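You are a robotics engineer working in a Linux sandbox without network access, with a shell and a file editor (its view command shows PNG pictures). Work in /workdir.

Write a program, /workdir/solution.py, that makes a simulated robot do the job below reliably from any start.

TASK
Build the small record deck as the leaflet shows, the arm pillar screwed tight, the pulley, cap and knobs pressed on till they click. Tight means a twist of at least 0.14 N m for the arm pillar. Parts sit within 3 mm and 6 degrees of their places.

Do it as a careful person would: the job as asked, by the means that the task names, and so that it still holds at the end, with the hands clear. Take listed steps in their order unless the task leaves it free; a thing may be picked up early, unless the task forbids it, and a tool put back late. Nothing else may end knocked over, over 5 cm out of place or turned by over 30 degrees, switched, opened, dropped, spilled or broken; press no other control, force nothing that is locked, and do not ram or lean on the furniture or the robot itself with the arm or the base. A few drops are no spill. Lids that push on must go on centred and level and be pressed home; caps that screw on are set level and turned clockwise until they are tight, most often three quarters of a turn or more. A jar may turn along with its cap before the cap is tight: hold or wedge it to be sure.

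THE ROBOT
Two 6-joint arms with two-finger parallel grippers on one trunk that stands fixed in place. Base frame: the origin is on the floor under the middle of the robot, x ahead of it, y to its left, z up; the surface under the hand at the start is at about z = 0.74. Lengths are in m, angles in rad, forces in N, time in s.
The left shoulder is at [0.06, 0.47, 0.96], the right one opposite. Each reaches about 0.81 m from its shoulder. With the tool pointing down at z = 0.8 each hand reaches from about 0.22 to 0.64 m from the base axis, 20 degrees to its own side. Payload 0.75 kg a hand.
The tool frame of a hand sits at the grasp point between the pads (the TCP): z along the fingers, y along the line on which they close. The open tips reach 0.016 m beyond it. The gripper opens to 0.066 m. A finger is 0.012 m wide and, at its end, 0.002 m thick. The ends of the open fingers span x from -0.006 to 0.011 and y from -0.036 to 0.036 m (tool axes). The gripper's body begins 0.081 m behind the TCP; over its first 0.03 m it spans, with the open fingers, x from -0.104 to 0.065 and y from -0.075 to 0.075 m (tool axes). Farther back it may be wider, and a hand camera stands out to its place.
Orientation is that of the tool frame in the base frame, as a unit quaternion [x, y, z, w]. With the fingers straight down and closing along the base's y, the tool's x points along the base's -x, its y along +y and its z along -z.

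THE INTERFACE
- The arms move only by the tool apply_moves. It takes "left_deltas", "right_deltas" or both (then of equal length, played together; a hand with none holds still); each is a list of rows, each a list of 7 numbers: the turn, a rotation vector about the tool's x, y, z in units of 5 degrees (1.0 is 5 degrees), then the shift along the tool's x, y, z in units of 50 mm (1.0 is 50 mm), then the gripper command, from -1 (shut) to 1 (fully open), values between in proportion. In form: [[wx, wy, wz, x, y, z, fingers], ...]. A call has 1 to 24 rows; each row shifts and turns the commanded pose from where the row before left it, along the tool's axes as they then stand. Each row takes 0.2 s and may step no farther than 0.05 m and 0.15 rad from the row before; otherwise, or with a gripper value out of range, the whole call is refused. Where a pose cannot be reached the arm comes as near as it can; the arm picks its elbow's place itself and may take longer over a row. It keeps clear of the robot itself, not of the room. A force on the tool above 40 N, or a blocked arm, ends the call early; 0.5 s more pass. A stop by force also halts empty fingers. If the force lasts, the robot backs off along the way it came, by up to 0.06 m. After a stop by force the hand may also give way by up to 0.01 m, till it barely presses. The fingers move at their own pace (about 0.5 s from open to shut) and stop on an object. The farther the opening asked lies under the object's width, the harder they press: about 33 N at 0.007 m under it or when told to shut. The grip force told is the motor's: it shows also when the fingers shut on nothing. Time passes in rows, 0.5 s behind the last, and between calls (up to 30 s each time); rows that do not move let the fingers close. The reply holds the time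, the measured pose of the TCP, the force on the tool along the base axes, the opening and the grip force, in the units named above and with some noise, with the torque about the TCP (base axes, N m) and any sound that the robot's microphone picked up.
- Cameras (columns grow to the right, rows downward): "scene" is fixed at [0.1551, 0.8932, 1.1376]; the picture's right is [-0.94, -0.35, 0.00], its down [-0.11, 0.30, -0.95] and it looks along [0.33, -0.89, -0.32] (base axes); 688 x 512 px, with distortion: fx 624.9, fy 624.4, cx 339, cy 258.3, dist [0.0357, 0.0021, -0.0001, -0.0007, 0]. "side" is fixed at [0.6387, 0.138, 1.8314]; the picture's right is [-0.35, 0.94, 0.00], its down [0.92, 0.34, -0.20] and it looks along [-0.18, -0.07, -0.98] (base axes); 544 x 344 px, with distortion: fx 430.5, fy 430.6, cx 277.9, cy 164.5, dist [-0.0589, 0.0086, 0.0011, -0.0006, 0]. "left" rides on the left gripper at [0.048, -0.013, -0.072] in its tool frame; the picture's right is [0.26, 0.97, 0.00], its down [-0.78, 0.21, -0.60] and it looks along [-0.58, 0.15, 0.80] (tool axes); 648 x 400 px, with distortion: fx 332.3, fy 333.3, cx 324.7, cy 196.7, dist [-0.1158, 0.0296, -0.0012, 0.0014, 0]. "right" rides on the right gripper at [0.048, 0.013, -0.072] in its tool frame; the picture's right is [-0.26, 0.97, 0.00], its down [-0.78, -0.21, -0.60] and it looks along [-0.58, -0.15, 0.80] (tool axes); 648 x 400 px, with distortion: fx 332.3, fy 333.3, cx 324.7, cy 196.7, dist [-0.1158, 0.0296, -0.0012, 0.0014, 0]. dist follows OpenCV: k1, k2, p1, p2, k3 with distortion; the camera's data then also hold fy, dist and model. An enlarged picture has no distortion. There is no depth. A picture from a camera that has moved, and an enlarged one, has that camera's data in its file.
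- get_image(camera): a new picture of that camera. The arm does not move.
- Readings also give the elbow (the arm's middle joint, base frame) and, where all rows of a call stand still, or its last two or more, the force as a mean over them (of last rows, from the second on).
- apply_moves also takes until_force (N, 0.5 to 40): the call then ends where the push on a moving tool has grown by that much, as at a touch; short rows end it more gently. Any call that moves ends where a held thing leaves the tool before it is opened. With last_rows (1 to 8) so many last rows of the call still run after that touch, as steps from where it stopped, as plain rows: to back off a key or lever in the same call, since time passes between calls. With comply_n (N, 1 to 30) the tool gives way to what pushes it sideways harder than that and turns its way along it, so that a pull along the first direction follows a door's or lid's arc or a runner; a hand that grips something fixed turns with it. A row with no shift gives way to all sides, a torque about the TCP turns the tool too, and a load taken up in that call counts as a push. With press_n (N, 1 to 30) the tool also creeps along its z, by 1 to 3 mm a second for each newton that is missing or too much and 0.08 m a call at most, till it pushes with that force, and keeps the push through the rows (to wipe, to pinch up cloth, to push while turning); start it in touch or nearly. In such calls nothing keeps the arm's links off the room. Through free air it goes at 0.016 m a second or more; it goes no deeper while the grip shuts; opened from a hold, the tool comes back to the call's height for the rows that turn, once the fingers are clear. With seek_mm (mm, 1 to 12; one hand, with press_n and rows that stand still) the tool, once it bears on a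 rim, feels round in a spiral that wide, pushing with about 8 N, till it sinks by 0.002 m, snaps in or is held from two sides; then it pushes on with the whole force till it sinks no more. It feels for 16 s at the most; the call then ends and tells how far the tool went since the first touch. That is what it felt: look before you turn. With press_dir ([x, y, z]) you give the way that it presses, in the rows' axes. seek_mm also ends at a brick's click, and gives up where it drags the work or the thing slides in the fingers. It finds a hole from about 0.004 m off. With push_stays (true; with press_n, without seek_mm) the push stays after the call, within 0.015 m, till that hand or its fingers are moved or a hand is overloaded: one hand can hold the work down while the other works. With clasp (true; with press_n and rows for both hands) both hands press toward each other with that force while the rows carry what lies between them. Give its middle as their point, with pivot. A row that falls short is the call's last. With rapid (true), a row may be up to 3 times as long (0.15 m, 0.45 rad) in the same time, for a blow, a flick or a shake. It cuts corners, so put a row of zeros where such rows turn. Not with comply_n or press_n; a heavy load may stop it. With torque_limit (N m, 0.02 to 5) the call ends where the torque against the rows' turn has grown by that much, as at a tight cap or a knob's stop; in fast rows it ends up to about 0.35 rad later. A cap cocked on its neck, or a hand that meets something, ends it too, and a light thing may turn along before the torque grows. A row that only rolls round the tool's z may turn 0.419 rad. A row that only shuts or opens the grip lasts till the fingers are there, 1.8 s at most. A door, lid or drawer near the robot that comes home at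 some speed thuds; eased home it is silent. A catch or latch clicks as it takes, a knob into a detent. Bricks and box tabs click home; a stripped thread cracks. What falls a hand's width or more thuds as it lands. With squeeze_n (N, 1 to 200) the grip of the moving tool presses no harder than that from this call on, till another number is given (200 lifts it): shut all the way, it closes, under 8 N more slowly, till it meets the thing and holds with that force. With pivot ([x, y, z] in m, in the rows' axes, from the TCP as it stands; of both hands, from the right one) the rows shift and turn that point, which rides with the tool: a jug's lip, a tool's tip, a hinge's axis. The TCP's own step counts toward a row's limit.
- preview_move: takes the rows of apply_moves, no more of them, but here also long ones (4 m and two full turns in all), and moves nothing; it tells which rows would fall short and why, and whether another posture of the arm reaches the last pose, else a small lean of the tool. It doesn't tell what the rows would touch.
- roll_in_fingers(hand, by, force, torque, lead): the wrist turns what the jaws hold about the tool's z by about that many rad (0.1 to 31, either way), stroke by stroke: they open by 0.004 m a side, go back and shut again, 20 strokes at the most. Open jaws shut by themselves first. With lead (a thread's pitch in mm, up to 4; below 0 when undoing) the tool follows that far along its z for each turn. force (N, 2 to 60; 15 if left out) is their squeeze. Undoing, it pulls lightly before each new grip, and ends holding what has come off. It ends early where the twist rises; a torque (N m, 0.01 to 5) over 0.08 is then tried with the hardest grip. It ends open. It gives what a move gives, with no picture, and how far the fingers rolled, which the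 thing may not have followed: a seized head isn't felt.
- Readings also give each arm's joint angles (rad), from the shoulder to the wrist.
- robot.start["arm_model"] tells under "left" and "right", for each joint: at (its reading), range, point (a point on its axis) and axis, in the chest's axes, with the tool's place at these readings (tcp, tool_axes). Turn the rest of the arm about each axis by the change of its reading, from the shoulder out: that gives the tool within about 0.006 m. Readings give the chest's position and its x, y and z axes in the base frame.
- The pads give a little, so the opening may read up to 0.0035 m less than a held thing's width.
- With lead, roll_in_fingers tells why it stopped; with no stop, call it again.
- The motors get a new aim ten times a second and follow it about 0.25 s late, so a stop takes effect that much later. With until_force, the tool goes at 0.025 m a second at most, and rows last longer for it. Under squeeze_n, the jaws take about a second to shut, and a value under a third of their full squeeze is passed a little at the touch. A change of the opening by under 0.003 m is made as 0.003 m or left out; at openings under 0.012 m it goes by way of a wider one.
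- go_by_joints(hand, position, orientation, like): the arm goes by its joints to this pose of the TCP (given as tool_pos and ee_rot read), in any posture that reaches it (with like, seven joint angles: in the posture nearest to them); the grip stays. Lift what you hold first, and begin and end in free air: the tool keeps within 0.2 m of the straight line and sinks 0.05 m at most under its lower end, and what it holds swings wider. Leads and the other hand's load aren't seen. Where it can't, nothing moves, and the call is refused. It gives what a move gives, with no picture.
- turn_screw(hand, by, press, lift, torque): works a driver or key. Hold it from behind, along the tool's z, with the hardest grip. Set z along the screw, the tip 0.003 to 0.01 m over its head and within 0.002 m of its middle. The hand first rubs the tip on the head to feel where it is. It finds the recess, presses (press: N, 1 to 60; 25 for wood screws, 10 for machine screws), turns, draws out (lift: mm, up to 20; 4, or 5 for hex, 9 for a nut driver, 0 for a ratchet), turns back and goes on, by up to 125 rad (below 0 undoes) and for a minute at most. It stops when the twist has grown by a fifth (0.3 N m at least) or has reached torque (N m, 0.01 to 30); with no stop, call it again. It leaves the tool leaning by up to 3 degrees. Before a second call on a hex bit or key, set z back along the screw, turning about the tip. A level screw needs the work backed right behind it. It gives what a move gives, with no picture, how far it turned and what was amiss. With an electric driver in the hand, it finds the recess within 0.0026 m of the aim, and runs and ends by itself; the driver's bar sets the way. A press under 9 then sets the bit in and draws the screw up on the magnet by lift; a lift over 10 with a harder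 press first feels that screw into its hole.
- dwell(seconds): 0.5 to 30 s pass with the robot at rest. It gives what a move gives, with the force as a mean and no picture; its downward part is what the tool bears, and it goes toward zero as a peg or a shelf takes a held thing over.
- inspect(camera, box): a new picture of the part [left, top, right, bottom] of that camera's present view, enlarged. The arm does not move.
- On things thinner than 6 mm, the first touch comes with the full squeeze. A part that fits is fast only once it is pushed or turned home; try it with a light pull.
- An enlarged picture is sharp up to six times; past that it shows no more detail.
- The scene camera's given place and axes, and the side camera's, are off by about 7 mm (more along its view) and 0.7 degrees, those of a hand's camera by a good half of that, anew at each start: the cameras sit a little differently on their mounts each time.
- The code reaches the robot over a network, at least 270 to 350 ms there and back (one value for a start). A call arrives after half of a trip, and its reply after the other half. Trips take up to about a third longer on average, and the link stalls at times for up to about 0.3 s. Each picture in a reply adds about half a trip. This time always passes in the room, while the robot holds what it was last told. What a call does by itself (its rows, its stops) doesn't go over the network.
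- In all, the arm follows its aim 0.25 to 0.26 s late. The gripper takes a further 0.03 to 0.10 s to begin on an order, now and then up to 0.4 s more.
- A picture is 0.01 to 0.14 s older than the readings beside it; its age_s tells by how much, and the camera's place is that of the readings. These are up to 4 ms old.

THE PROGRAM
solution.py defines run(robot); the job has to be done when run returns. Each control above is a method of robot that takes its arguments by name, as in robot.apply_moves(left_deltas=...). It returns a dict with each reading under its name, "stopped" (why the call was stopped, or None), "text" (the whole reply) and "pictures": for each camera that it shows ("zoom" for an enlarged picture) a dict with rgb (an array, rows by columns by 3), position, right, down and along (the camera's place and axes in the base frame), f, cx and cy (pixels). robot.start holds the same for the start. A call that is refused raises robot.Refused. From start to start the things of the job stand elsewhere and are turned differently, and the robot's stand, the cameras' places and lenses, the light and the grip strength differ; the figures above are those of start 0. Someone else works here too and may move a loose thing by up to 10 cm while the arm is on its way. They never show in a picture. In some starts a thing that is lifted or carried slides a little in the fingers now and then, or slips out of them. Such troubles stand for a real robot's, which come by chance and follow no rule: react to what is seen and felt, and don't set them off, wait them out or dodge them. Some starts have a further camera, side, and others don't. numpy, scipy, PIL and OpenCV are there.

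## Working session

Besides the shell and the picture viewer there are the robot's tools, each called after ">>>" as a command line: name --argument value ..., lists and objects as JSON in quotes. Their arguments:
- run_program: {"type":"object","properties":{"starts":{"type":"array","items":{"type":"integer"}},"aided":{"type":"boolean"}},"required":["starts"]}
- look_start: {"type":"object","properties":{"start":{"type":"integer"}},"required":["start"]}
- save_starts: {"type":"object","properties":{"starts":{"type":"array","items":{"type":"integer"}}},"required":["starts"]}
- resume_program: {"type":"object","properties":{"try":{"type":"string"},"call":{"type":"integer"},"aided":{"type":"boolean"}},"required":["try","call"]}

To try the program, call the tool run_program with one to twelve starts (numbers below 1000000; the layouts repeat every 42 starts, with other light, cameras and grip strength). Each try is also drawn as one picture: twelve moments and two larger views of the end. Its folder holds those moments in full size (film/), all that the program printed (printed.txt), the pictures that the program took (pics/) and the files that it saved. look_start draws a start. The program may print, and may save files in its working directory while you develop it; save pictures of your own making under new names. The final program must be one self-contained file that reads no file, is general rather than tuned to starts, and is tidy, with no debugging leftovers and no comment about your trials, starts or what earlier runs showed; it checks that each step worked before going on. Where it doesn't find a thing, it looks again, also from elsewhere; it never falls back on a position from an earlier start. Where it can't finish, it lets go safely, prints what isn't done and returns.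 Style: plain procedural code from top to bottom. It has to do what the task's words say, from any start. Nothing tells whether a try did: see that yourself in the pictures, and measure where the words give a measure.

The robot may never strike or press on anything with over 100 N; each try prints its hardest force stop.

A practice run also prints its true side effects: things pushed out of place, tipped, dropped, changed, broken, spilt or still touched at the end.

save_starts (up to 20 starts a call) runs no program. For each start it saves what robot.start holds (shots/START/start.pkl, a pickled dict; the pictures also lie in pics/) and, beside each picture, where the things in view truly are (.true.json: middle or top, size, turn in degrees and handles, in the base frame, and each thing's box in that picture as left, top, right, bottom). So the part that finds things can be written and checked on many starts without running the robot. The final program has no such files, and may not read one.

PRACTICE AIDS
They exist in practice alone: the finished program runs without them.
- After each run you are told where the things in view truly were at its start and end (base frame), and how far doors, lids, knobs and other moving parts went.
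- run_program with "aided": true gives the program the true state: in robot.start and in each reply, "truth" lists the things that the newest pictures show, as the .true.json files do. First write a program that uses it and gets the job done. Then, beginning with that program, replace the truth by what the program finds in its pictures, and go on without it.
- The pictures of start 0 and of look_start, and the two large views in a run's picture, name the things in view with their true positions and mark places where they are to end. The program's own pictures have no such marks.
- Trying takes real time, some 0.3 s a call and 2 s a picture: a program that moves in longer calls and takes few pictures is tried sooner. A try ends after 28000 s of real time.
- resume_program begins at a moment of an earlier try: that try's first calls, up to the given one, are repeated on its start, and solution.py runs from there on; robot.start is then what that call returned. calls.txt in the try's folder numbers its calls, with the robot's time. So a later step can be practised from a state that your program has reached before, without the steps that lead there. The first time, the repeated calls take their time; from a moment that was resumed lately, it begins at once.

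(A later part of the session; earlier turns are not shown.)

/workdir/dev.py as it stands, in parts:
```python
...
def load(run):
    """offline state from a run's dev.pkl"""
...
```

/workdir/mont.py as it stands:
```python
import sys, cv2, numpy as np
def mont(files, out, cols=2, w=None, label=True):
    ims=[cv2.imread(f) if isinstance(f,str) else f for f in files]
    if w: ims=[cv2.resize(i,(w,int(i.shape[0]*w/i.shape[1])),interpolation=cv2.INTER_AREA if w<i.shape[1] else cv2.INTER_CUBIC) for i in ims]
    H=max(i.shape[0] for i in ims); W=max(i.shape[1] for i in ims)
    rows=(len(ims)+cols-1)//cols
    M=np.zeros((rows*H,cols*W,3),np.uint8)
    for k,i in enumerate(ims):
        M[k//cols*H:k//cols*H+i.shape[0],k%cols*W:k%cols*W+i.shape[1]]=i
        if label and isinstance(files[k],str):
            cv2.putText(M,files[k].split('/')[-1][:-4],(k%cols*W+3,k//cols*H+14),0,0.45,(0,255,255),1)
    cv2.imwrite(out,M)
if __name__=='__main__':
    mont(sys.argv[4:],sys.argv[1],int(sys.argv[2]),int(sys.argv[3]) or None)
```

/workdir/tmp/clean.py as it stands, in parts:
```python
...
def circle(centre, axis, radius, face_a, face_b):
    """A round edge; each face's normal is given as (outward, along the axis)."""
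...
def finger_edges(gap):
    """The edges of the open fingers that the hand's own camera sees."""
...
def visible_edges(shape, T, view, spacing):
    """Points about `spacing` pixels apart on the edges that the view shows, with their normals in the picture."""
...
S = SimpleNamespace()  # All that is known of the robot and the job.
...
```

```bash
cd /workdir && cat src/a_geometry.py src/b_shapes.py src/c_vision.py
```

```text
"""Builds the small record deck with two arms.

Every part is found and measured by fitting its edges to the hand cameras' pictures.
Poses are 4 x 4 matrices; lengths are in metres unless a name says mm.
"""
import re
from types import SimpleNamespace

import cv2
import numpy as np
from scipy.spatial import ConvexHull
from scipy.spatial.transform import Rotation

# ---------------------------------------------------------------- geometry

MM = 0.001
DEG = np.pi / 180
EX, EY, EZ = np.eye(3)


def unit(v):
    v = np.asarray(v, float)
    return v / np.maximum(np.linalg.norm(v, axis=-1, keepdims=True), 1e-12)


def norm(v):
    return float(np.linalg.norm(v))


def wrap(angle):
    return (angle + np.pi) % (2 * np.pi) - np.pi


def rot(vector):
    return cv2.Rodrigues(np.array(vector, float))[0]


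def rotvec(R):
    return Rotation.from_matrix(R).as_rotvec()


def angle_between(a, b):
    return float(np.arccos(np.clip(unit(a) @ unit(b), -1, 1)))


def swing(a, b):
    """The smallest rotation that takes direction a to direction b."""
    axis = np.cross(a, b)
    if norm(axis) < 1e-9:
        axis = np.cross(a, (0.6, 0.48, 0.64))
    return rot(unit(axis) * angle_between(a, b))


def frame(p=(0, 0, 0), R=None):
    T = np.eye(4)
    T[:3, 3] = p
    if R is not None:
        T[:3, :3] = R
    return T


END_FOR_END = np.diag([-1.0, -1, 1, 1])


def inv(T):
    return frame(-T[:3, :3].T @ T[:3, 3], T[:3, :3].T)


def carry(T, points):
    return np.asarray(points) @ T[:3, :3].T + T[:3, 3]


def shifted(T, shift):
    return frame(T[:3, 3] + shift, T[:3, :3])


def nudged(T, twist):
    return frame(T[:3, 3] + twist[:3], rot(twist[3:]) @ T[:3, :3])


def turned_about(T, point, angle):
    """The pose turned about the vertical through a point."""
    return frame(point, rot(EZ * angle)) @ frame(-point) @ T


def twist_between(A, B):
    """The shift and turn, in the outer frame's axes, that take pose A to pose B."""
    return np.r_[B[:3, 3] - A[:3, 3], rotvec(B[:3, :3] @ A[:3, :3].T)]


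def heading(v):
    return float(np.arctan2(v[1], v[0]))


# ---------------------------------------------------------------- shapes
# A shape holds convex solids (for hiding and for clearance) and points on its edges. An edge point is a row of:
# place, step to the next point, the normals of the two faces that meet there, and the number of its solid piece.
# The measures of the pieces are in millimetres.

def line(a, b, normal_a, normal_b, tag=0):
    n = max(2, int(norm(b - a) / (0.5 * MM)))
    rest = np.r_[(b - a) / n, normal_a, normal_b, tag]
    return np.c_[a + np.outer((np.arange(n) + 0.5) / n, b - a), np.tile(rest, (n, 1))]


def circle(centre, axis, radius, face_a, face_b):
    """A round edge; each face's normal is given as (outward, along the axis)."""
    n = max(16, int(2 * np.pi * radius / (0.5 * MM)))
    a = np.arange(n) * 2 * np.pi / n
    out = np.c_[np.cos(a), np.sin(a), 0 * a] @ swing(EZ, axis).T
    normals = [unit(f[0] * out + f[1] * axis) for f in (face_a, face_b)]
    return np.c_[centre + radius * out, np.cross(axis, out) * 2 * np.pi * radius / n, *normals, 0 * a]


def piece(edges=(), solids=(), barrels=(), patches=()):
    return SimpleNamespace(edges=list(edges), solids=list(solids), barrels=list(barrels), patches=list(patches))


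def convex(normals, offsets, corners, radius=0, axis=None):
    centre = (corners.min(0) + corners.max(0)) / 2
    return SimpleNamespace(normals=np.array(normals), offsets=np.array(offsets), corners=corners, centre=centre,
                           bound=np.linalg.norm(corners - centre, axis=1).max(), radius=radius, axis=axis)


def cylinder(radius, low, high, colour, bevel=(0, 0), at=(0, 0, 0), axis=EZ, middle=None):
    r, low, high, at = radius * MM, low * MM, high * MM, np.array(at) * MM
    edges = []
    for end, cut, way in ((low, bevel[0] * MM, -1), (high, bevel[1] * MM, 1)):
        if cut:
            edges.append(circle(at + axis * (end - way * cut), axis, r, (1, 0), (1, way)))
        edges.append(circle(at + axis * end, axis, r - cut, (1, way if cut else 0), (0, way)))
    a = np.arange(16) * np.pi / 8
    rim = r * np.c_[np.cos(a), np.sin(a), 0 * a] @ swing(EZ, axis).T
    solid = convex([axis, -axis], [at @ axis + high, -at @ axis - low],
                   np.r_[at + rim + axis * low, at + rim + axis * high], r, axis)
    patches = [(at + out + axis * height, out / r, colour) for out in rim
               for height in np.arange(low + 3 * MM, high - 2.5 * MM, max(4 * MM, (high - low) / 6))]
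    for share, shade in ((1 - 3 * MM / r, colour), (0.5, middle or colour))[:(radius > 5.5) + (radius > 12)]:
        patches += [(at + out * share + axis * end, axis * way, shade) for out in rim for end, way in ((low, -1), (high, 1))]
    barrel = (at + axis * (low + bevel[0] * MM), axis, high - low - sum(bevel) * MM, r)
    return piece(edges, [solid], [barrel] if barrel[2] > 1.5 * MM else [], patches)


def polyhedron(corners, colour):
    corners = np.array(corners, float) * MM
    solid = hull(corners / MM).solids[0]
    on_face = np.abs(corners @ solid.normals.T - solid.offsets).T < 0.01 * MM
    edges = [line(*corners[on_face[i] & on_face[j]], solid.normals[i], solid.normals[j])
             for i in range(len(on_face)) for j in range(i) if (on_face[i] & on_face[j]).sum() == 2]
    patches = [(0.55 * corners[own].mean(0) + 0.45 * corner, normal, colour)
               for own, normal in zip(on_face, solid.normals) if np.sort(np.ptp(corners[own], axis=0))[1] > 3.5 * MM
               for corner in corners[own]]
    return piece(edges, [solid], patches=patches)


def block(low, high, colour):
    return polyhedron([(x, y, z) for x in (low[0], high[0]) for y in (low[1], high[1]) for z in (low[2], high[2])], colour)


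def hull(corners):
    corners = np.array(corners, float) * MM
    faces = np.unique(ConvexHull(corners).equations.round(7), axis=0)
    return piece(solids=[convex(faces[:, :3], -faces[:, 3], corners)])


def ring(radius, height, way=1, at=(0, 0, 0), axis=EZ):
    """A round mark or the rim of a hole on a face that looks along the axis (way 1) or against it (-1)."""
    return piece([circle((np.array(at) + axis * height) * MM, axis, radius * MM, (0, way), (0, way))])


def end_face(radius, height, way, colour):
    """The middle of a round end: the mouth of a hole, or plain if it has a colour of its own."""
    spots = np.array([(0, 0), (1, 0), (0, 1), (-1, 0), (0, -1)]) * 0.4 * radius
    patches = [(np.r_[spot, height] * MM, EZ * way, colour) for spot in spots] * 2
    return piece(ring(radius, height, way).edges if colour == "hole" else [], patches=patches)


def ends(radius, length, colour):
    """A hole in the lower end and none in the upper."""
    return end_face(radius, 0, -1, "hole"), end_face(radius, length, 1, colour)


def outline(corners, normal):
    """A straight-sided mark or the rim of a hole on a face."""
    corners = np.array(corners) * MM
    return piece([line(a, b, normal, normal) for a, b in zip(corners, np.roll(corners, -1, 0))])


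def shape_of(*pieces):
    edges = [np.c_[e[:, :12], np.full(len(e), n if p.solids else -1)] for n, p in enumerate(pieces) for e in p.edges]
    barrels = [b + (n,) for n, p in enumerate(pieces) for b in p.barrels]
    solids = [s for p in pieces for s in p.solids]
    patches = [np.array(column) for column in zip(*[patch for p in pieces for patch in p.patches])]
    return SimpleNamespace(edges=np.vstack(edges) if edges else np.zeros((0, 13)), barrels=barrels, solids=solids,
                           patches=patches,
                           corners=np.vstack([s.corners for s in solids] or [np.zeros(3)]))


# The plinth's frame: the middle of its top, x to the right and y to the back as seen from the knobs' side.
BEARING, IDLER_POST, MOTOR_SHAFT = (-25, 8, 0), (-66, 48.2, 0), (-75.5, 21.8, 0)
STUD, SOCKET, KNOB_SHAFTS = (105, 55, 0), (105, -20, 0), ((-117, -75, 0), (56, -80, 0))
PLINTH_TOP = 36 * MM

PLINTH_PIECES = (
    block((-139.5, -99.5, -28.7), (139.5, 99.5, 0), "wood"),
    ring(10.9, 0.3, at=BEARING), ring(5.1, 0.3, at=BEARING),
    cylinder(7, 0, 3, "metal", at=IDLER_POST), cylinder(3, 3, 16, "metal", (0, 1), IDLER_POST),
    ring(9, 1, at=MOTOR_SHAFT), cylinder(2, 1, 11, "metal", (0, 0.8), MOTOR_SHAFT),
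    cylinder(4, 0, 14, "metal", (0, 1), STUD),
    outline(np.array(SOCKET) + [(-5.3, -3.7, 0), (5.3, -3.7, 0), (5.3, 3.7, 0), (-5.3, 3.7, 0)], EZ),
    *[cylinder(6, 0, 2, "metal", at=at) for at in KNOB_SHAFTS],
    *[cylinder(3, 2, 12, "metal", (0, 1), at) for at in KNOB_SHAFTS])
PLINTH_WITH_PLATTER = shape_of(*PLINTH_PIECES, cylinder(85, 4, 24, "metal", at=BEARING),
                               cylinder(83, 24, 26, "cork", at=BEARING), cylinder(18.5, 26, 38, "metal", at=BEARING))

SHAPES = {
    "plinth": shape_of(*PLINTH_PIECES),
    "idler": shape_of(cylinder(20, 0, 12, "red", middle="metal"),
                      ring(14.6, 12), ring(4.3, 12), ring(14.6, 0, -1), ring(4.3, 0, -1)),
    "pulley": shape_of(cylinder(7, 0, 15, "brass", (0, 1)), *ends(3.3, 15, "brass")),
    "spindle": shape_of(cylinder(5, 0, 24, "metal", (1, 0)), cylinder(14, 24, 42, "metal"),
                        cylinder(3.5, 42, 70, "metal", (0, 1))),
    "platter": shape_of(cylinder(85, 0, 20, "metal"), cylinder(83, 20, 22, "cork"), cylinder(18.5, 22, 34, "metal"),
                        ring(3.7, 34)),
    "rest": shape_of(block((-5, -3.5, 0), (5, 3.5, 13), "cream"), block((-9, -6, 13), (9, 6, 40), "cream"),
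                     *[polyhedron([(side * x, y, z) for x, z in ((5, 40), (9, 40), (9, 50), (7, 50), (5, 47)) for y in (-6, 6)],
                                  "cream") for side in (-1, 1)]),
    "pillar": shape_of(cylinder(13, 0, 24, "black"), cylinder(4, 24, 49, "metal", (0, 1.2)), ring(5, 0, -1)),
    "arm": shape_of(cylinder(11, 0, 16, "metal"), ring(4.2, 16),
                    cylinder(4, -100, -10, "metal", at=(0, 0, 8), axis=EY),
                    polyhedron([(x * half, y, 8 + z * half) for y, half in ((-100, 2.5), (-112.8, 2.5), (-114, 1.3))
                                for x in (-1, 1) for z in (-1, 1)], "metal"),
                    cylinder(5.5, 10, 16.5, "metal", at=(0, 0, 8), axis=EY),
                    cylinder(4, 16.5, 40, "metal", (0, 1), (0, 0, 8), EY)),
    "cap": shape_of(cylinder(9.5, 0, 14, "orange", (0, 1.5)), *ends(5, 14, "orange")),
    "headshell": shape_of(block((-8, -15, 7), (8, 15, 21), "black"), block((-6, -14, 0), (6, 10, 7), "red"),
                          outline([(-2.7, 15, 11.3), (2.7, 15, 11.3), (2.7, 15, 16.7), (-2.7, 15, 16.7)], EY)),
    "counterweight": shape_of(cylinder(12, -9, 9, "metal"), ring(5.3, 9), ring(5.3, -9, -1)),
    "weight": shape_of(cylinder(20, 0, 16, "brass", (0, 2)), *ends(5, 16, "brass")),
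    "knob": shape_of(cylinder(11, 0, 16, "cream", (0, 1.5)), *ends(4, 16, "cream")),
}

# The board's frame: the middle of its top, with the plinth's axes as both are laid out.
BOARD_THICKNESS = 10 * MM
BOARD = shape_of(block((-390, -160, -10), (390, 160, 0), "green"))
HOLDERS = shape_of(cylinder(11, 0, 12, "green", at=(194.5, 75, 0)), block((183, -4, 0), (206, 4, 22), "green"),
                   block((251, 8, 0), (256, 32, 4), "green"), block((274, 8, 0), (279, 32, 4), "green"),
                   block((321, -56.5, 0), (349.5, -32, 14.5), "green"), cylinder(10.5, 0, 22, "green", at=(-340, -110, 0)),
                   cylinder(3, 12, 24, "green", at=(194.5, 75, 0)))

# The gripper, in the tool frame. A finger's sections are (z, x from, x to, y from, y to), y from its pad outward.
FINGER_TIP = np.array([3.7, 0, 16]) * MM
FINGER_SECTIONS = ((16, -1.5, 9, 0.3, 1.5), (-20, -13.6, 19.7, 3.4, 16.5), (-42, -22, 28, 5, 23), (-81, -16, 20, 6, 26))
GRIPPER_BODY = shape_of(
    block((-24, -75, -108), (26, 75, -81), "black"), block((-26, -26, -230), (26, 26, -108), "black"),
    hull([(x, y, z) for x, z in ((24, -81), (42, -72), (57, -65), (69, -82), (52, -97), (24, -97)) for y in (-28, 28)]),
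    hull([(x, y, z) for x, z in ((-24, -108), (-97, -98), (-110, -118), (-70, -150), (-24, -145)) for y in (-26, 26)]))


def fingers(gap):
    pieces = []
    for side in (-1, 1):
        sections = [[(x, side * (gap / MM / 2 + y), s[0]) for x in s[1:3] for y in s[3:5]] for s in FINGER_SECTIONS]
        pieces += [hull(a + b) for a, b in zip(sections, sections[1:])]
    return shape_of(*pieces)


def finger_edges(gap):
    """The edges of the open fingers that the hand's own camera sees."""
    heel, fork = (-1.51, 0.3, 15.9), (2.54, 1.9, -2.41)
    ends = [(heel, (8.96, 0.3, 15.9)), (heel, (-13.56, 3.43, -20)), (fork, (-3.41, 3.43, -20)),
            (fork, (6.07, 3.43, -20)), ((8.96, 0.54, 15.9), (16.29, 15.74, -20))]
    return shape_of(piece([line(*[(np.array(p) * MM + EY * gap / 2) * (1, side, 1) for p in pair], EX, EX)
                           for side in (-1, 1) for pair in ends]))

# ---------------------------------------------------------------- pictures and edge fitting

def make_view(picture, pose=None):
    """A picture with its lens and its camera's pose (x right, y down, z along the view)."""
    if pose is None:
        pose = given_camera(picture)
    return SimpleNamespace(
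        pose=pose, f=picture["f"], fy=picture.get("fy", picture["f"]), cx=picture["cx"], cy=picture["cy"],
        dist=np.array(picture.get("dist", np.zeros(5)), float), rgb=picture["rgb"], blockers=[],
        levels=[np.ascontiguousarray(picture["rgb"], np.uint8)], cache={})


def given_camera(picture):
    u, _, vt = np.linalg.svd(np.c_[picture["right"], picture["down"], picture["along"]])
    return frame(picture["position"], u @ vt)


def project(view, points):
    """Pixels and depths of points."""
    local = (np.atleast_2d(points) - view.pose[:3, 3]) @ view.pose[:3, :3]
    depth = np.maximum(local[:, 2], 1e-4)
    x, y = local[:, 0] / depth, local[:, 1] / depth
    k1, k2, p1, p2, _ = view.dist
    r2 = x * x + y * y
    bend = 1 + k1 * np.minimum(r2, 2.5) + k2 * np.minimum(r2, 2.5) ** 2
    u = view.f * (x * bend + 2 * p1 * x * y + p2 * (r2 + 2 * x * x)) + view.cx
    v = view.fy * (y * bend + p1 * (r2 + 2 * y * y) + 2 * p2 * x * y) + view.cy
    return np.c_[u, v], depth


def rays(view, pixels):
    lens = np.array([[view.f, 0, view.cx], [0, view.fy, view.cy], [0, 0, 1]])
    flat = cv2.undistortPoints(np.array(pixels, float).reshape(-1, 1, 2), lens, view.dist).reshape(-1, 2)
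    return unit(np.c_[flat, np.ones(len(flat))] @ view.pose[:3, :3].T)


def on_level(view, pixels, height):
    """Where the pixels' rays meet a level plane."""
    ray, eye = rays(view, pixels), view.pose[:3, 3]
    return eye + ray * ((height - eye[2]) / np.minimum(ray[:, 2], -1e-3))[:, None]


def in_picture(view, pixels, margin=2):
    rows, columns = view.rgb.shape[:2]
    return (pixels >= margin).all(1) & (pixels[:, 0] < columns - 1 - margin) & (pixels[:, 1] < rows - 1 - margin)


def level(view, n):
    while len(view.levels) <= n:
        view.levels.append(cv2.pyrDown(view.levels[-1]))
    return view.levels[n]


def sample(image, pixels):
    flat = np.ascontiguousarray(pixels.reshape(len(pixels), -1, 2), np.float32)
    values = cv2.remap(image, flat, None, cv2.INTER_LINEAR, borderMode=cv2.BORDER_REPLICATE)
    return values.reshape(pixels.shape[:-1] + image.shape[2:]).astype(np.float32)


def hidden(solids, points, eye, slack=0.15 * MM):
    """Which points the solids hide from the eye; all in the solids' own frame."""
    way = eye - points
    blocked = np.zeros(len(points), bool)
    for solid in solids:
        offset = solid.centre - points
        along = np.clip((offset * way).sum(1) / (way * way).sum(1), 0, 1)
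        near = np.flatnonzero((((offset - along[:, None] * way) ** 2).sum(1) < solid.bound ** 2) & ~blocked)
        if not len(near):
            continue
        p, d = points[near], way[near]
        gap, rate = solid.offsets - slack - p @ solid.normals.T, d @ solid.normals.T
        t = gap / np.where(np.abs(rate) < 1e-12, 1e-12, rate)
        enter = np.where(rate <= -1e-12, t, 0).max(1).clip(0)
        leave = np.where(rate > -1e-12, t, 1).min(1).clip(None, 1)
        if solid.radius:
            p, d = p - solid.centre, d - np.outer(d @ solid.axis, solid.axis)
            p = p - np.outer(p @ solid.axis, solid.axis)
            a, b = (d * d).sum(1) + 1e-15, (p * d).sum(1)
            root = np.sqrt(np.maximum(b * b - a * ((p * p).sum(1) - (solid.radius - slack) ** 2), 0))
            enter, leave = np.maximum(enter, (-b - root) / a), np.minimum(leave, (-b + root) / a)
        blocked[near] = enter < leave
    return blocked


def unblocked(view, points):
    free = np.ones(len(points), bool)
    for shape, T in view.blockers:
        back = inv(T)
        free &= ~hidden(shape.solids, carry(back, points), carry(back, view.pose[:3, 3]))
    return free


def visible_edges(shape, T, view, spacing):
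    """Points about `spacing` pixels apart on the edges that the view shows, with their normals in the picture."""
    eye = carry(inv(T), view.pose[:3, 3])
    edges = shape.edges
    sight = unit(eye - edges[:, 0:3])
    edges = [edges[np.maximum((sight * edges[:, 6:9]).sum(1), (sight * edges[:, 9:12]).sum(1)) > 0.03]]
    for start, axis, length, radius, tag in shape.barrels:
        across = eye - start - axis * ((eye - start) @ axis)
        if norm(across) > 1.3 * radius:
            cosine, toward = radius / norm(across), unit(across)
            for side in (-1, 1):
                out = cosine * toward + side * np.sqrt(1 - cosine ** 2) * np.cross(axis, toward)
                edges.append(line(start + radius * out, start + radius * out + length * axis, out, out, tag))
    edges = np.vstack(edges)
    points = carry(T, edges[:, :3])
    pixels, depth = project(view, points)
    step = project(view, points + edges[:, 3:6] @ T[:3, :3].T)[0] - pixels
    length = np.linalg.norm(step, axis=1) * (in_picture(view, pixels) & (depth > 0.02))
    keep = np.flatnonzero(np.diff(np.floor(np.cumsum(np.minimum(length / spacing, 1))), prepend=0) > 0)
    keep = keep[~hidden(shape.solids, edges[keep, :3], eye)]
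    keep = keep[unblocked(view, points[keep])]
    return edges[keep], pixels[keep], unit(step[keep])[:, ::-1] * (1, -1), depth[keep]


def edge_candidates(view, pixels, normals, reach):
    """Offsets (pixels) and strengths (0 to 1) of the colour steps along each normal."""
    n = int(np.clip(np.ceil(np.log2(reach / 14)), 0, 4))
    scale = 2 ** n
    half = int(np.ceil(reach / scale / 0.7)) + 2
    offsets = np.arange(-half, half + 1) * 0.7
    lines = pixels[:, None] / scale + normals[:, None] * offsets[None, :, None]
    along = normals[:, None, ::-1] * (1, -1)
    profile = sum(sample(level(view, n), lines + k * along) for k in (-1.3, 0, 1.3)) / 3
    slope = profile[:, 2:] - profile[:, :-2]
    contrast = np.linalg.norm(slope, axis=2)
    relative = contrast / np.sqrt(profile[:, 1:-1].mean(2) + 25)
    before, here, after = contrast[:, :-2], contrast[:, 1:-1], contrast[:, 2:]
    peak = (here > before) & (here >= after)
    fraction = 0.5 * (before - after) / np.minimum(before - 2 * here + after, -1e-3)
    strength = relative[:, 1:-1] ** 2
    strength = strength / (strength + 1.0 + 0.05 * strength.max(1, keepdims=True))
    return (offsets[2:-2] + 0.7 * fraction * peak) * scale, strength * peak


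def edge_terms(shape, T, view, reach, spacing):
    """Edge candidates of one view, in metres at the object, and how a twist of T moves the model's edges."""
    edges, pixels, normals, depth = visible_edges(shape, T, view, spacing)
    if len(edges) < 3:
        return None
    size = depth / view.f
    offsets, strengths = edge_candidates(view, pixels, normals, max(reach / np.median(size), 2.5))
    points = carry(T, edges[:, :3])
    slopes = np.stack([((project(view, points + 1e-5 * e)[0] - pixels) * normals).sum(1) for e in np.eye(3)], 1)
    slopes *= size[:, None] / 1e-5
    return SimpleNamespace(offsets=offsets * size[:, None], strengths=strengths, size=size, edges=edges,
                           pixels=pixels, jacobian=np.c_[slopes, np.cross(points - T[:3, 3], slopes)])


def best_matches(term, predicted, width):
    """For each edge point: its likeliest offset, and how good that match is."""
    width = np.maximum(width, 0.8 * term.size)[:, None]
    merit = term.strengths * np.exp(-0.5 * ((term.offsets - predicted[:, None]) / width) ** 2)
    rows, best = np.arange(len(merit)), merit.argmax(1)
    return term.offsets[rows, best], merit[rows, best], width[:, 0]


def stiffness(shift, turn):
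    """A prior's information matrix from its spreads along and about the frame's axes."""
    return np.diag(np.r_[np.ones(3) * shift, np.ones(3) * turn] ** -2.0)


def fit_pose(shape, T, views, prior, widths, anchor=None, spacing=4):
    """Moves T so that the shape's edges meet those in the views, in rounds of narrowing widths."""
    anchor = T if anchor is None else anchor
    result = SimpleNamespace(pose=T, score=0.0, count=0, information=prior, terms=[])
    for width in widths:
        terms = [t for t in (edge_terms(shape, T, v, 2.5 * width, spacing) for v in views) if t]
        if not terms:
            return result
        twist, pull = np.zeros(6), twist_between(T, anchor)
        for narrow in (1, 0.8, 0.6):
            information, gradient, merits = prior.copy(), prior @ pull, []
            for term in terms:
                offsets, merit, used = best_matches(term, term.jacobian @ twist, width * narrow)
                weighted = term.jacobian * (merit / (4 * used ** 2 + (used / MM * used) ** 2 * 8))[:, None]
                information += weighted.T @ term.jacobian
                gradient += weighted.T @ offsets
                merits.append(merit)
            twist = np.linalg.solve(information, gradient)
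        T = nudged(T, twist)
        merits = np.concatenate(merits)
        result = SimpleNamespace(pose=T, score=float(merits.mean()), count=len(merits),
                                 information=information, terms=terms)
    return result


def edge_maps(view, n):
    """Edge strength of a pyramid level across eight directions, spread by about a pixel."""
    if ("edges", n) not in view.cache:
        image = cv2.GaussianBlur(level(view, n).astype(np.float32), (0, 0), 0.6)
        gx, gy = (cv2.Sobel(image, -1, dx, 1 - dx, scale=0.175) for dx in (1, 0))
        light = image.mean(2) + 25
        xx, xy, yy = ((a * b).sum(2) / light for a, b in ((gx, gx), (gx, gy), (gy, gy)))
        maps = []
        for a in np.arange(8) * np.pi / 8:
            across = np.cos(a) ** 2 * xx + np.sin(2 * a) * xy + np.sin(a) ** 2 * yy
            maps.append(np.pad(across * (across / (xx + yy + 1e-6)) ** 3 / (xx + yy + 2.0), 1))
        view.cache["edges", n] = np.array(maps, np.float16)
    return view.cache["edges", n]


def shift_search(shape, T, view, reach, grain, count=1):
    """The best poses among those that T takes as the camera pans; reach and grain are metres at the object."""
    eye = view.pose[:3, 3]
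    edges, pixels, normals, depth = visible_edges(shape, T, view, 2)
    if len(edges) < 8:
        return []
    size = np.median(depth) / view.f
    n = int(np.clip(np.round(np.log2(grain / size)), 0, 4))
    pick = np.linspace(0, len(edges) - 1, min(len(edges), 260)).astype(int)
    half = int(np.ceil(reach / size / 2 ** n))
    maps = edge_maps(view, n)
    bins = np.round(np.arctan2(normals[pick, 1], normals[pick, 0]) / (np.pi / 8)).astype(int) % 8
    spots, steps = np.round(pixels[pick] / 2 ** n).astype(int) + 1, np.arange(-half, half + 1)
    rows = np.clip(spots[:, 1, None] + steps, 0, maps.shape[1] - 1)
    columns = np.clip(spots[:, 0, None] + steps, 0, maps.shape[2] - 1)
    scores = maps[bins[:, None, None], rows[:, :, None], columns[:, None, :]].mean(0, dtype=np.float32)
    peaks = np.argwhere(scores >= cv2.dilate(scores, np.ones((3, 3))))
    peaks = peaks[np.argsort(-scores[peaks[:, 0], peaks[:, 1]])[:count]]
    middle, found = pixels.mean(0), []
    for row, column in peaks:
        pan = swing(*rays(view, [middle, middle + (np.array([column, row]) - half) * 2 ** n]))
        found.append((float(scores[row, column]), frame(eye + pan @ (T[:3, 3] - eye), pan @ T[:3, :3])))
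    return found
```

```bash
cd /workdir && cat dev.py exp/mo.py src/y_dev.py exp/run_a.py exp/res.py; ls runs | tail -50
```

```text
import os, glob, pickle, json, sys, time
ROOT=os.path.dirname(os.path.abspath(__file__)) if '__file__' in globals() and 'dev.py' in __file__ else '/workdir'
def source(): return ''.join(open(f).read() for f in sorted(glob.glob('/workdir/src/[a-w]_*.py')))
exec(compile(source(),'lib','exec'))
np.set_printoptions(precision=3,suppress=True,linewidth=200)
from mont import mont
def draw(view,items,scale=1,crop=None):
    img=np.ascontiguousarray(view.rgb[:,:,::-1]); 
    if scale!=1: img=cv2.resize(img,None,fx=scale,fy=scale,interpolation=cv2.INTER_CUBIC)
    allp=[]
    for k,(shape,T) in enumerate(items):
        e,px,n,d=visible_edges(shape,T,view,3/scale)
        px=(px+0.5)*scale-0.5; allp.append(px)
        for p in px: cv2.circle(img,(int(p[0]*16),int(p[1]*16)),8,[(0,255,0),(255,0,255),(0,255,255),(255,255,0)][k%4],-1,cv2.LINE_AA,4)
    if crop and len(allp[0]):
        lo=np.maximum(allp[0].min(0)-crop,0).astype(int); hi=(allp[0].max(0)+crop).astype(int); img=img[lo[1]:hi[1],lo[0]:hi[0]]
    return img
def fitsz(img,w,h):
    s=min(w/img.shape[1],h/img.shape[0]); return cv2.resize(img,None,fx=s,fy=s,interpolation=cv2.INTER_AREA if s<1 else cv2.INTER_CUBIC)
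NAMES={'deck plinth':'plinth','idler wheel':'idler','platter spindle':'spindle','deck platter':'platter','record weight':'weight','arm rest':'rest','tone arm':'arm','counterweight':'counterweight','headshell':'headshell','motor pulley':'pulley','arm pillar':'pillar','pivot cap':'cap','deck knob':'knob'}
def true_pose(t):
    n=NAMES[t['name']]; R=rot(EZ*t['yaw']*DEG); c=np.array(t['centre'])
    if n=='plinth': return frame([c[0],c[1],0.75+PLINTH_TOP],R)
    if n=='counterweight': R=R@rot(EX*np.pi/2)
    s=SHAPES[n].corners; return frame(c-R@(s.min(0)+s.max(0))/2,R)
class FakeRobot: pass
def load(run):
    """offline state from a run's dev.pkl"""
    import glob
    d=pickle.load(open(f'/workdir/runs/{run}/dev.pkl','rb'))
    S.board,S.parts,S.arms,S.clicks=None,[],[],0
    for n,name in enumerate(('left','right')):
        S.arms.append(SimpleNamespace(name=name,shoulder=SHOULDERS[name],held=None,grasp=None,opening=FULL_GAP,gap=0.066,state=slice(n*len(ARM_SPREADS),(n+1)*len(ARM_SPREADS)),mount=d['mounts'][name][0],given_mount=d['mounts'][name][1]))
    views=[]
    for p in d['views']:
        p=dict(p); rgb=cv2.imdecode(p.pop('png'),1); arm=S.arms[p.pop('arm')=='right']
        v=SimpleNamespace(**p,rgb=rgb,levels=[rgb],cache={},arm=arm)
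        v.carried=[(fingers(v.gap),np.eye(4))]; place_view(v,v.tool); views.append(v)
    S.calibration,S.doubt=d['cal'],d['doubt']; S.prior=(S.calibration.copy(),S.doubt); S.sightings=[]
    return d,views
U6=np.r_[[1000]*3,[57.3]*3]
SURVEYS=(2,3,5,6,7,9,10,11,13,14,15,16)
def survey_run(st,run='012'):
    d,views=load(f'{run}_start{st}'); S.board=d['board']
    th={}
    for f in glob.glob(f'/workdir/shots/{st%42}/pics/*.true.json'):
        for t in json.load(open(f))['things']: th[(t['name'],tuple(t['centre']))]=t
    th=list(th.values()); B=[t for t in th if 'board' in t['name']][0]; P=[t for t in th if t['name']=='deck plinth'][0]
    off=np.r_[(plinth_pose()[:3,3]-P['centre'])[:2],S.board[2,3]-0.75]
    S.random=np.random.default_rng(0)
    truth=[dict(t,name=NAMES[t['name']],centre=np.array(t['centre'])+off,T=shifted(true_pose(t),off)) for t in th if t['name'] in NAMES and t['name']!='deck plinth']
    return views,truth,(S.board[:3,3]-off-B['centre'])[:2]*1000,off*1000
def note(*a,**k): pass
def noted(run,k,i=0):
    d=pickle.load(open(f'/workdir/runs/{run}/n/{k:03d}.pkl','rb')); p=dict(d['views'][i]); rgb=cv2.imdecode(p.pop('png'),1)
    p['arm']=SimpleNamespace(green=d['green'],name=p['arm']); return SimpleNamespace(**p,rgb=rgb,levels=[rgb],cache={}),d['pose']
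def rectify(view,T,origin,u,v,su,sv,px=10,gamma=0.6):
    a,b=np.meshgrid(np.arange(su[0],su[1],1/px),np.arange(sv[1],sv[0],-1/px))
    P=(np.array(origin)+a[...,None]*u+b[...,None]*v)*MM; pix=project(view,carry(T,P.reshape(-1,3)))[0].reshape(a.shape+(2,))
    im=cv2.remap(view.rgb[:,:,::-1].copy(),pix.astype(np.float32),None,cv2.INTER_CUBIC); im=((im/255.)**gamma*255).astype(np.uint8)
    for x in range(int(np.ceil(su[0]/5))*5,int(su[1])+1,5):
        for y in range(int(np.ceil(sv[0]/5))*5,int(sv[1])+1,5):
            c=(int((x-su[0])*px),int((sv[1]-y)*px)); cv2.circle(im,c,2,(0,0,255) if x==0 or y==0 else (0,255,0),-1)
            if x==int(np.ceil(su[0]/5))*5: cv2.putText(im,str(y),(c[0]+3,c[1]+4),0,.4,(0,255,255))
    return im
def state(run,tag):
    d,n=pickle.load(open(f'/workdir/runs/{run}/ck_{tag}.pkl','rb')); vars(S).update(d); old=S.parts; S.parts=list_parts()
    for a,b in zip(old,S.parts):
        for key in ('pose','mounted','fastened','done','last_seen','clicks'): setattr(b,key,getattr(a,key))
# mo.py runs/...: fitted camera mount against the given one (mm, deg), and how far parts are shifted sideways by the closing fingers
import pickle,sys,os,numpy as np
from scipy.spatial.transform import Rotation as Ro
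np.set_printoptions(precision=1,suppress=True,linewidth=200)
for run in sys.argv[1:]:
    if not os.path.exists(run+'/dev.pkl'): continue
    d=pickle.load(open(run+'/dev.pkl','rb'))
    print(run[5:],*['%s %s %s'%(k[0],(m[:3,3]-g[:3,3])*1000,np.degrees(Ro.from_matrix(m[:3,:3]@g[:3,:3].T).as_rotvec())) for k,(m,g) in d['mounts'].items()])


# ================================================================ development hooks
import pickle, time, traceback, os
np.set_printoptions(precision=2,suppress=True,linewidth=220)
U6=np.r_[[1000]*3,[57.3]*3]
DEV=SimpleNamespace(views=[],calls=[],n=0,k=0,last_truth=None,log=None,t0=time.time())
class Spy:
    def __init__(s,r): s.r=r; s.start=r.start; s.Refused=r.Refused
    def __getattr__(s,name):
        def call(**k):
            DEV.n+=1; r=getattr(s.r,name)(**k)
            DEV.calls.append((name,k,{a:b for a,b in r.items() if a!='pictures'}))
            if r.get('truth'): DEV.last_truth=r['truth']
            extra=[l for l in r.get('text','').split('\n') if l and not l.startswith(('left','right','t:','chest'))]
            if name not in('get_image','inspect') and (r.get('stopped') or any(w in r['text'] for w in('heard','reach'))): log('  !',name,r.get('stopped'),' | '.join(extra)[:300])
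            return r
        return call
def log(*a):
    if DEV.log is None: DEV.log=open('log.txt','w')
    print('%4d %4.0f'%(DEV.n,time.time()-DEV.t0),*a,file=DEV.log,flush=True)
def dev_draw(view,items,scale=1):
    img=np.ascontiguousarray(view.rgb[:,:,::-1])
    for k,(shape,T) in enumerate(items):
        e,px,n,d=visible_edges(shape,T,view,7)
        for p in px: cv2.circle(img,(int(p[0]*16),int(p[1]*16)),14,[(0,255,0),(255,0,255),(0,255,255),(255,255,0)][k%4],-1,cv2.LINE_AA,4)
    return img
def dev_pack(v):
    d={k:x for k,x in vars(v).items() if k not in('levels','cache','arm','blockers','carried','rgb')}
    d['png']=cv2.imencode('.png',v.rgb)[1]; d['arm']=v.arm.name; d['gap']=v.arm.gap
    return d
def note(what,part,fit,views,more=None):
    if what=='checkpoint':
        if os.path.exists('ck_%d%s.pkl'%([p is part for p in S.parts].index(True),part.name)): return log('AGAIN',part.name)
        take_reading(S.robot.dwell(seconds=0.5)); return checkpoint('%d%s'%([p is part for p in S.parts].index(True),part.name))
    if what=='found': DEV.views=views; dev_dump(board=S.board); DEV.views=views=[]
    DEV.k+=1; s=''
    if fit is not None:
        s='merit %.2f edge %.2f n %d'%(getattr(fit,'merit',0),fit.score,fit.count)
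        if what=='measure' or what=='plinth': s+=' moved %s'%(twist_between(more,fit.pose)*U6); more=None
        else: s+=' at %s axis %s'%(carry(fit.pose,part.middle)*1000,fit.pose[:3,2])
    name=part.name if part else 'plinth'
    for i,v in enumerate(views):
        os.makedirs('n',exist_ok=True)
        cv2.imwrite('n/%03d_%s_%s%d.jpg'%(DEV.k,what,name,i),dev_draw(v,[(SHAPES[name],fit.pose)] if fit else []))
    if views: pickle.dump(dict(views=[dict(dev_pack(v),blockers=v.blockers) for v in views],pose=fit and fit.pose,name=name,green=views[0].arm.__dict__.get('green')),open('n/%03d.pkl'%DEV.k,'wb'))
    log('#%d'%DEV.k,what,name,s,'' if more is None else more)
def dev_dump(**more):
    pickle.dump(dict(views=[dev_pack(v) for v in DEV.views],calls=DEV.calls,n0=DEV.n-len(DEV.calls),cal=S.calibration,doubt=S.doubt,
        mounts={a.name:(a.mount,a.given_mount) for a in S.arms},**more),open('dev.pkl','wb'))
def checkpoint(tag):
    robot=S.robot; S.robot=None; reading=S.reading; S.reading={k:v for k,v in reading.items() if k!='pictures'}
    for seen in S.sightings: seen.rgb=None
    pickle.dump((vars(S),DEV.n),open('ck_%s.pkl'%tag,'wb')); S.robot=robot; log('CHECKPOINT',tag,DEV.n)
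def restore(robot,path):
    d,DEV.n=pickle.load(open(path,'rb')); vars(S).update(d); S.robot=robot
    old=S.parts; S.parts=list_parts()
    for a,b in zip(old,S.parts):
        for key in ('pose','mounted','fastened','done','last_seen','clicks'):
            if hasattr(a,key): setattr(b,key,getattr(a,key))
        for arm in S.arms:
            if arm.held is a: arm.held=b
    if 'left_tool_pos' in robot.start: take_reading(robot.start)
def dev_run(robot,job):
    robot=Spy(robot)
    try: job(robot)
    except Exception: log(traceback.format_exc()); print('CRASH')
    pickle.dump((DEV.calls),open('calls.pkl','wb'))
def true_of(label):
    return [t for t in (DEV.last_truth or []) if label.split()[-1] in t['name']]
whole_job=run
def run(robot): dev_run(robot,whole_job)
def job(robot):
    restore(robot,'/workdir/runs/032_start55/ck_8headshell.pkl')
    mount(part_named('headshell'))
def run(robot): dev_run(robot,job)
022_start17
022_start2
022_start4
022_start8
023_start8
024_start8
025_start1
025_start10
025_start11
025_start12
025_start5
025_start6
025_start7
025_start9
026_start12
026_start13
026_start3
026_start7
027_start7
028_start10
028_start13
028_start14
028_start15
028_start16
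028_start18
028_start19
029_start10
029_start13
029_start20
029_start21
029_start22
029_start23
029_start24
029_start25
031_start25
031_start26
031_start27
031_start28
031_start29
031_start30
031_start31
032_start45
032_start49
032_start52
032_start55
032_start63
032_start67
032_start70
032_start73
033_start55
```

```bash
cd /workdir && python3 final.py; python3 exp/mo.py runs/02[5-9]_* runs/03[12]_*
```

```text
2556 lines; unused: [] longest 136
025_start1 l [ 3.5 -3.3 -3.3] [0.3 0.3 0.2] r [-5.2  4.   1. ] [ 0.3  0.1 -0.2]
025_start10 l [-0.3  1.9  5.7] [ 0.2  0.3 -0.2] r [ 2.5 -2.7  0.4] [-0.   0.   0.1]
025_start11 l [-1.9  1.3  6.1] [ 0.  -0.  -0.1] r [-2.5 -0.5  6.6] [-0.6 -0.2 -0.1]
025_start12 l [-2.5  1.3  3.6] [-0.  -0.1  0.1] r [-2.7 -0.9 -0.1] [-0.2 -0.1  0.2]
025_start5 l [ 0.9  3.5 -3.9] [-0.1  0.2 -0.3] r [ 0.2 -3.8 -0. ] [0.1 0.1 0.3]
025_start6 l [ 1.8  0.2 -2.6] [ 0.3 -0.2 -0.6] r [-2.6 -2.2  3.8] [-0.5 -0.1  0.1]
025_start7 l [-1.5  4.8 -1.3] [-0.1 -0.2  0.2] r [-4.2  1.8  5.3] [-0.1 -0.4 -0.3]
025_start9 l [ 5.3 -1.6 -5.6] [ 0.  -0.1 -0.3] r [-1.5 -0.2  0.7] [-0.3  0.1  0. ]
026_start12 l [-2.5  1.3  3.5] [-0.  -0.1  0.1] r [-2.7 -0.9 -0.1] [-0.2 -0.1  0.2]
026_start13 l [-4.9  2.9  2. ] [ 0.5 -0.1 -0.5] r [ 3.6  0.8 -1. ] [-0.4  0.3  0.1]
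026_start3 l [-2.1 -2.   2.6] [ 0.4 -0.2  0.1] r [-0.3 -1.  -7.6] [-0.2  0.1 -0.1]
026_start7 l [-1.5  4.8 -1.3] [-0.1 -0.2  0.2] r [-4.2  1.8  5.3] [-0.1 -0.4 -0.3]
028_start10 l [-0.3  1.9  5.7] [ 0.2  0.3 -0.2] r [ 2.5 -2.7  0.4] [-0.   0.   0.1]
028_start13 l [-4.9  2.9  2. ] [ 0.5 -0.1 -0.5] r [ 3.6  0.8 -1. ] [-0.4  0.3  0.1]
028_start14 l [ 4.9 -3.   0.9] [ 0.3 -0.1 -0.7] r [-0.7 -1.9  2. ] [ 0.1  0.2 -0.4]
028_start15 l [ 4.2  0.4 -8.9] [0.  0.3 0. ] r [ 1.5 -1.6  2.1] [-0.3  0.2 -0.3]
028_start16 l [2.5 0.9 0.1] [ 0.4  0.2 -0.2] r [ 0.2  0.9 -0.5] [-0.  -0.   0.2]
028_start18 l [1.9 6.2 1.8] [ 0.2  0.1 -0.3] r [ 2.7  0.6 -3.4] [ 0.2 -0.3 -0.1]
028_start19 l [ 3.2 -0.4 -5.2] [ 0.   0.2 -0.2] r [ 2.7 -1.3 -2.1] [-0.1 -0.2  0.2]
029_start10 l [-0.3  1.9  5.7] [ 0.2  0.3 -0.2] r [ 2.5 -2.7  0.4] [-0.   0.   0.1]
029_start13 l [-4.9  2.9  2. ] [ 0.5 -0.1 -0.5] r [ 3.6  0.8 -1. ] [-0.4  0.3  0.1]
029_start20 l [-0.  -2.8  0.7] [0.  0.3 0.3] r [-5.6 -3.8  5.3] [ 0.2  0.2 -0.2]
029_start21 l [-3.9  2.8 -1.3] [ 0.1 -0.4  0.1] r [ 3.3  4.5 -2. ] [-0.3  0.   0.1]
029_start22 l [ 5.9  1.7 -8.4] [ 0.2 -0.1 -0.4] r [-0.2  2.1 -4.6] [-0.3  0.   0.3]
029_start23 l [-4.7  3.2 -1.6] [ 0.1  0.1 -0.3] r [-3.   1.4  1.9] [-0.1 -0.3  0.2]
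029_start24 l [-2.5  0.1  2.4] [-0.   0.1  0.3] r [ 1.6 -0.8  0.3] [-0.1  0.1  0.1]
029_start25 l [ 4.2 -5.2 -5. ] [ 0.3  0.  -0.3] r [-2.6 -1.9  3. ] [ 0.2  0.1 -0.5]
031_start25 l [ 4.2 -5.2 -5. ] [ 0.3  0.  -0.3] r [-2.5 -1.9  3. ] [ 0.2  0.1 -0.5]
031_start26 l [1.4 0.8 3.8] [ 0.   0.2 -0.5] r [-3.6  0.7  2.3] [-0.1 -0.3 -0.2]
031_start27 l [-1.1  0.9 -4.8] [-0.   0.1  0.1] r [-3.7  1.8  6.4] [-0.4  0.  -0.2]
031_start28 l [-0.8 -4.1  2. ] [ 0.5 -0.1 -0. ] r [ 3.5  4.9 -1. ] [-0.5 -0.  -0.1]
031_start29 l [-4.6  1.7 -0. ] [ 0.3 -0.2  0.2] r [ 5.1 -3.3 -8.1] [-0.1  0.   0. ]
031_start30 l [ 1.1 -2.8 -3.4] [-0.1  0.  -0.2] r [-5.3 -2.3  2.1] [-0.3  0.3 -0.2]
031_start31 l [-6.1  2.5 -1.1] [0.3 0.  0.2] r [ 1.2  3.  -3.8] [-0.3 -0.3  0.4]
032_start45 l [-1.6  2.2  4. ] [ 0.2  0.3 -0.1] r [0.2 2.  2.6] [-0.3 -0.3  0.4]
032_start49 l [-6.9  1.3  1.5] [ 0.5 -0.3 -0.5] r [-1.6 -2.2 -2.5] [-0.3 -0.1 -0.1]
032_start52 l [ 3.1 -0.3 -0.9] [-0.1 -0.2 -0.2] r [ 7.3  2.8 -9.2] [-0.3  0.1 -0.1]
032_start55 l [ 2.4  3.9 -4.2] [ 0.2  0.1 -0. ] r [-2.9  2.3  1.5] [-0.3  0.2  1. ]
032_start63 l [-2.8 -1.2 -2. ] [ 0.3 -0.   0.1] r [-0.4 -0.5  2.2] [-0.2  0.1 -0.3]
032_start67 l [-0.4  6.   1.5] [ 0.4  0.3 -0.6] r [ 3.4 -2.3 -5. ] [ 0.3  0.  -0.1]
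032_start70 l [ 6.3  3.5 -4.9] [-0.1 -0.  -0. ] r [ 0.1 -0.3  1.4] [-0.4 -0.3 -0.3]
032_start73 l [0.1 2.3 5.4] [ 0.3  0.2 -0.2] r [-1.4  2.6 -5.5] [-0.2 -0.1 -0.1]
```

```bash
cd /workdir && cat > exp/mf.py <<'EOF'
from dev import *
run=sys.argv[1]; side=sys.argv[2]
d,views=load(run); arm=S.arms[side=='right']
own=[v for v in views if v.arm is arm][:7]
shape=finger_edges(0.066)
ims=[]
for v in own[:4]:
    w=SimpleNamespace(**{**vars(v),"pose":arm.mount,"blockers":[]}); g=SimpleNamespace(**{**vars(v),"pose":arm.given_mount,"blockers":[]})
    img=np.ascontiguousarray(v.rgb[:,:,::-1]); img=((img/255.)**0.6*255).astype(np.uint8); img=cv2.resize(img,None,fx=2,fy=2,interpolation=cv2.INTER_CUBIC)
    for x,c in ((w,(0,255,0)),(g,(255,0,255))):
        for p in visible_edges(shape,np.eye(4),x,3)[1]: cv2.circle(img,(int((p[0]+.5)*2),int((p[1]+.5)*2)),1,c,-1)
    ims.append(img[250:,100:1200]); print(v.gap)
cv2.imwrite('tmp/a.png',np.vstack(ims[:3]))
EOF
./py exp/mf.py 032_start55 right
```

```text
0.066
0.066
0.066
0.066
```

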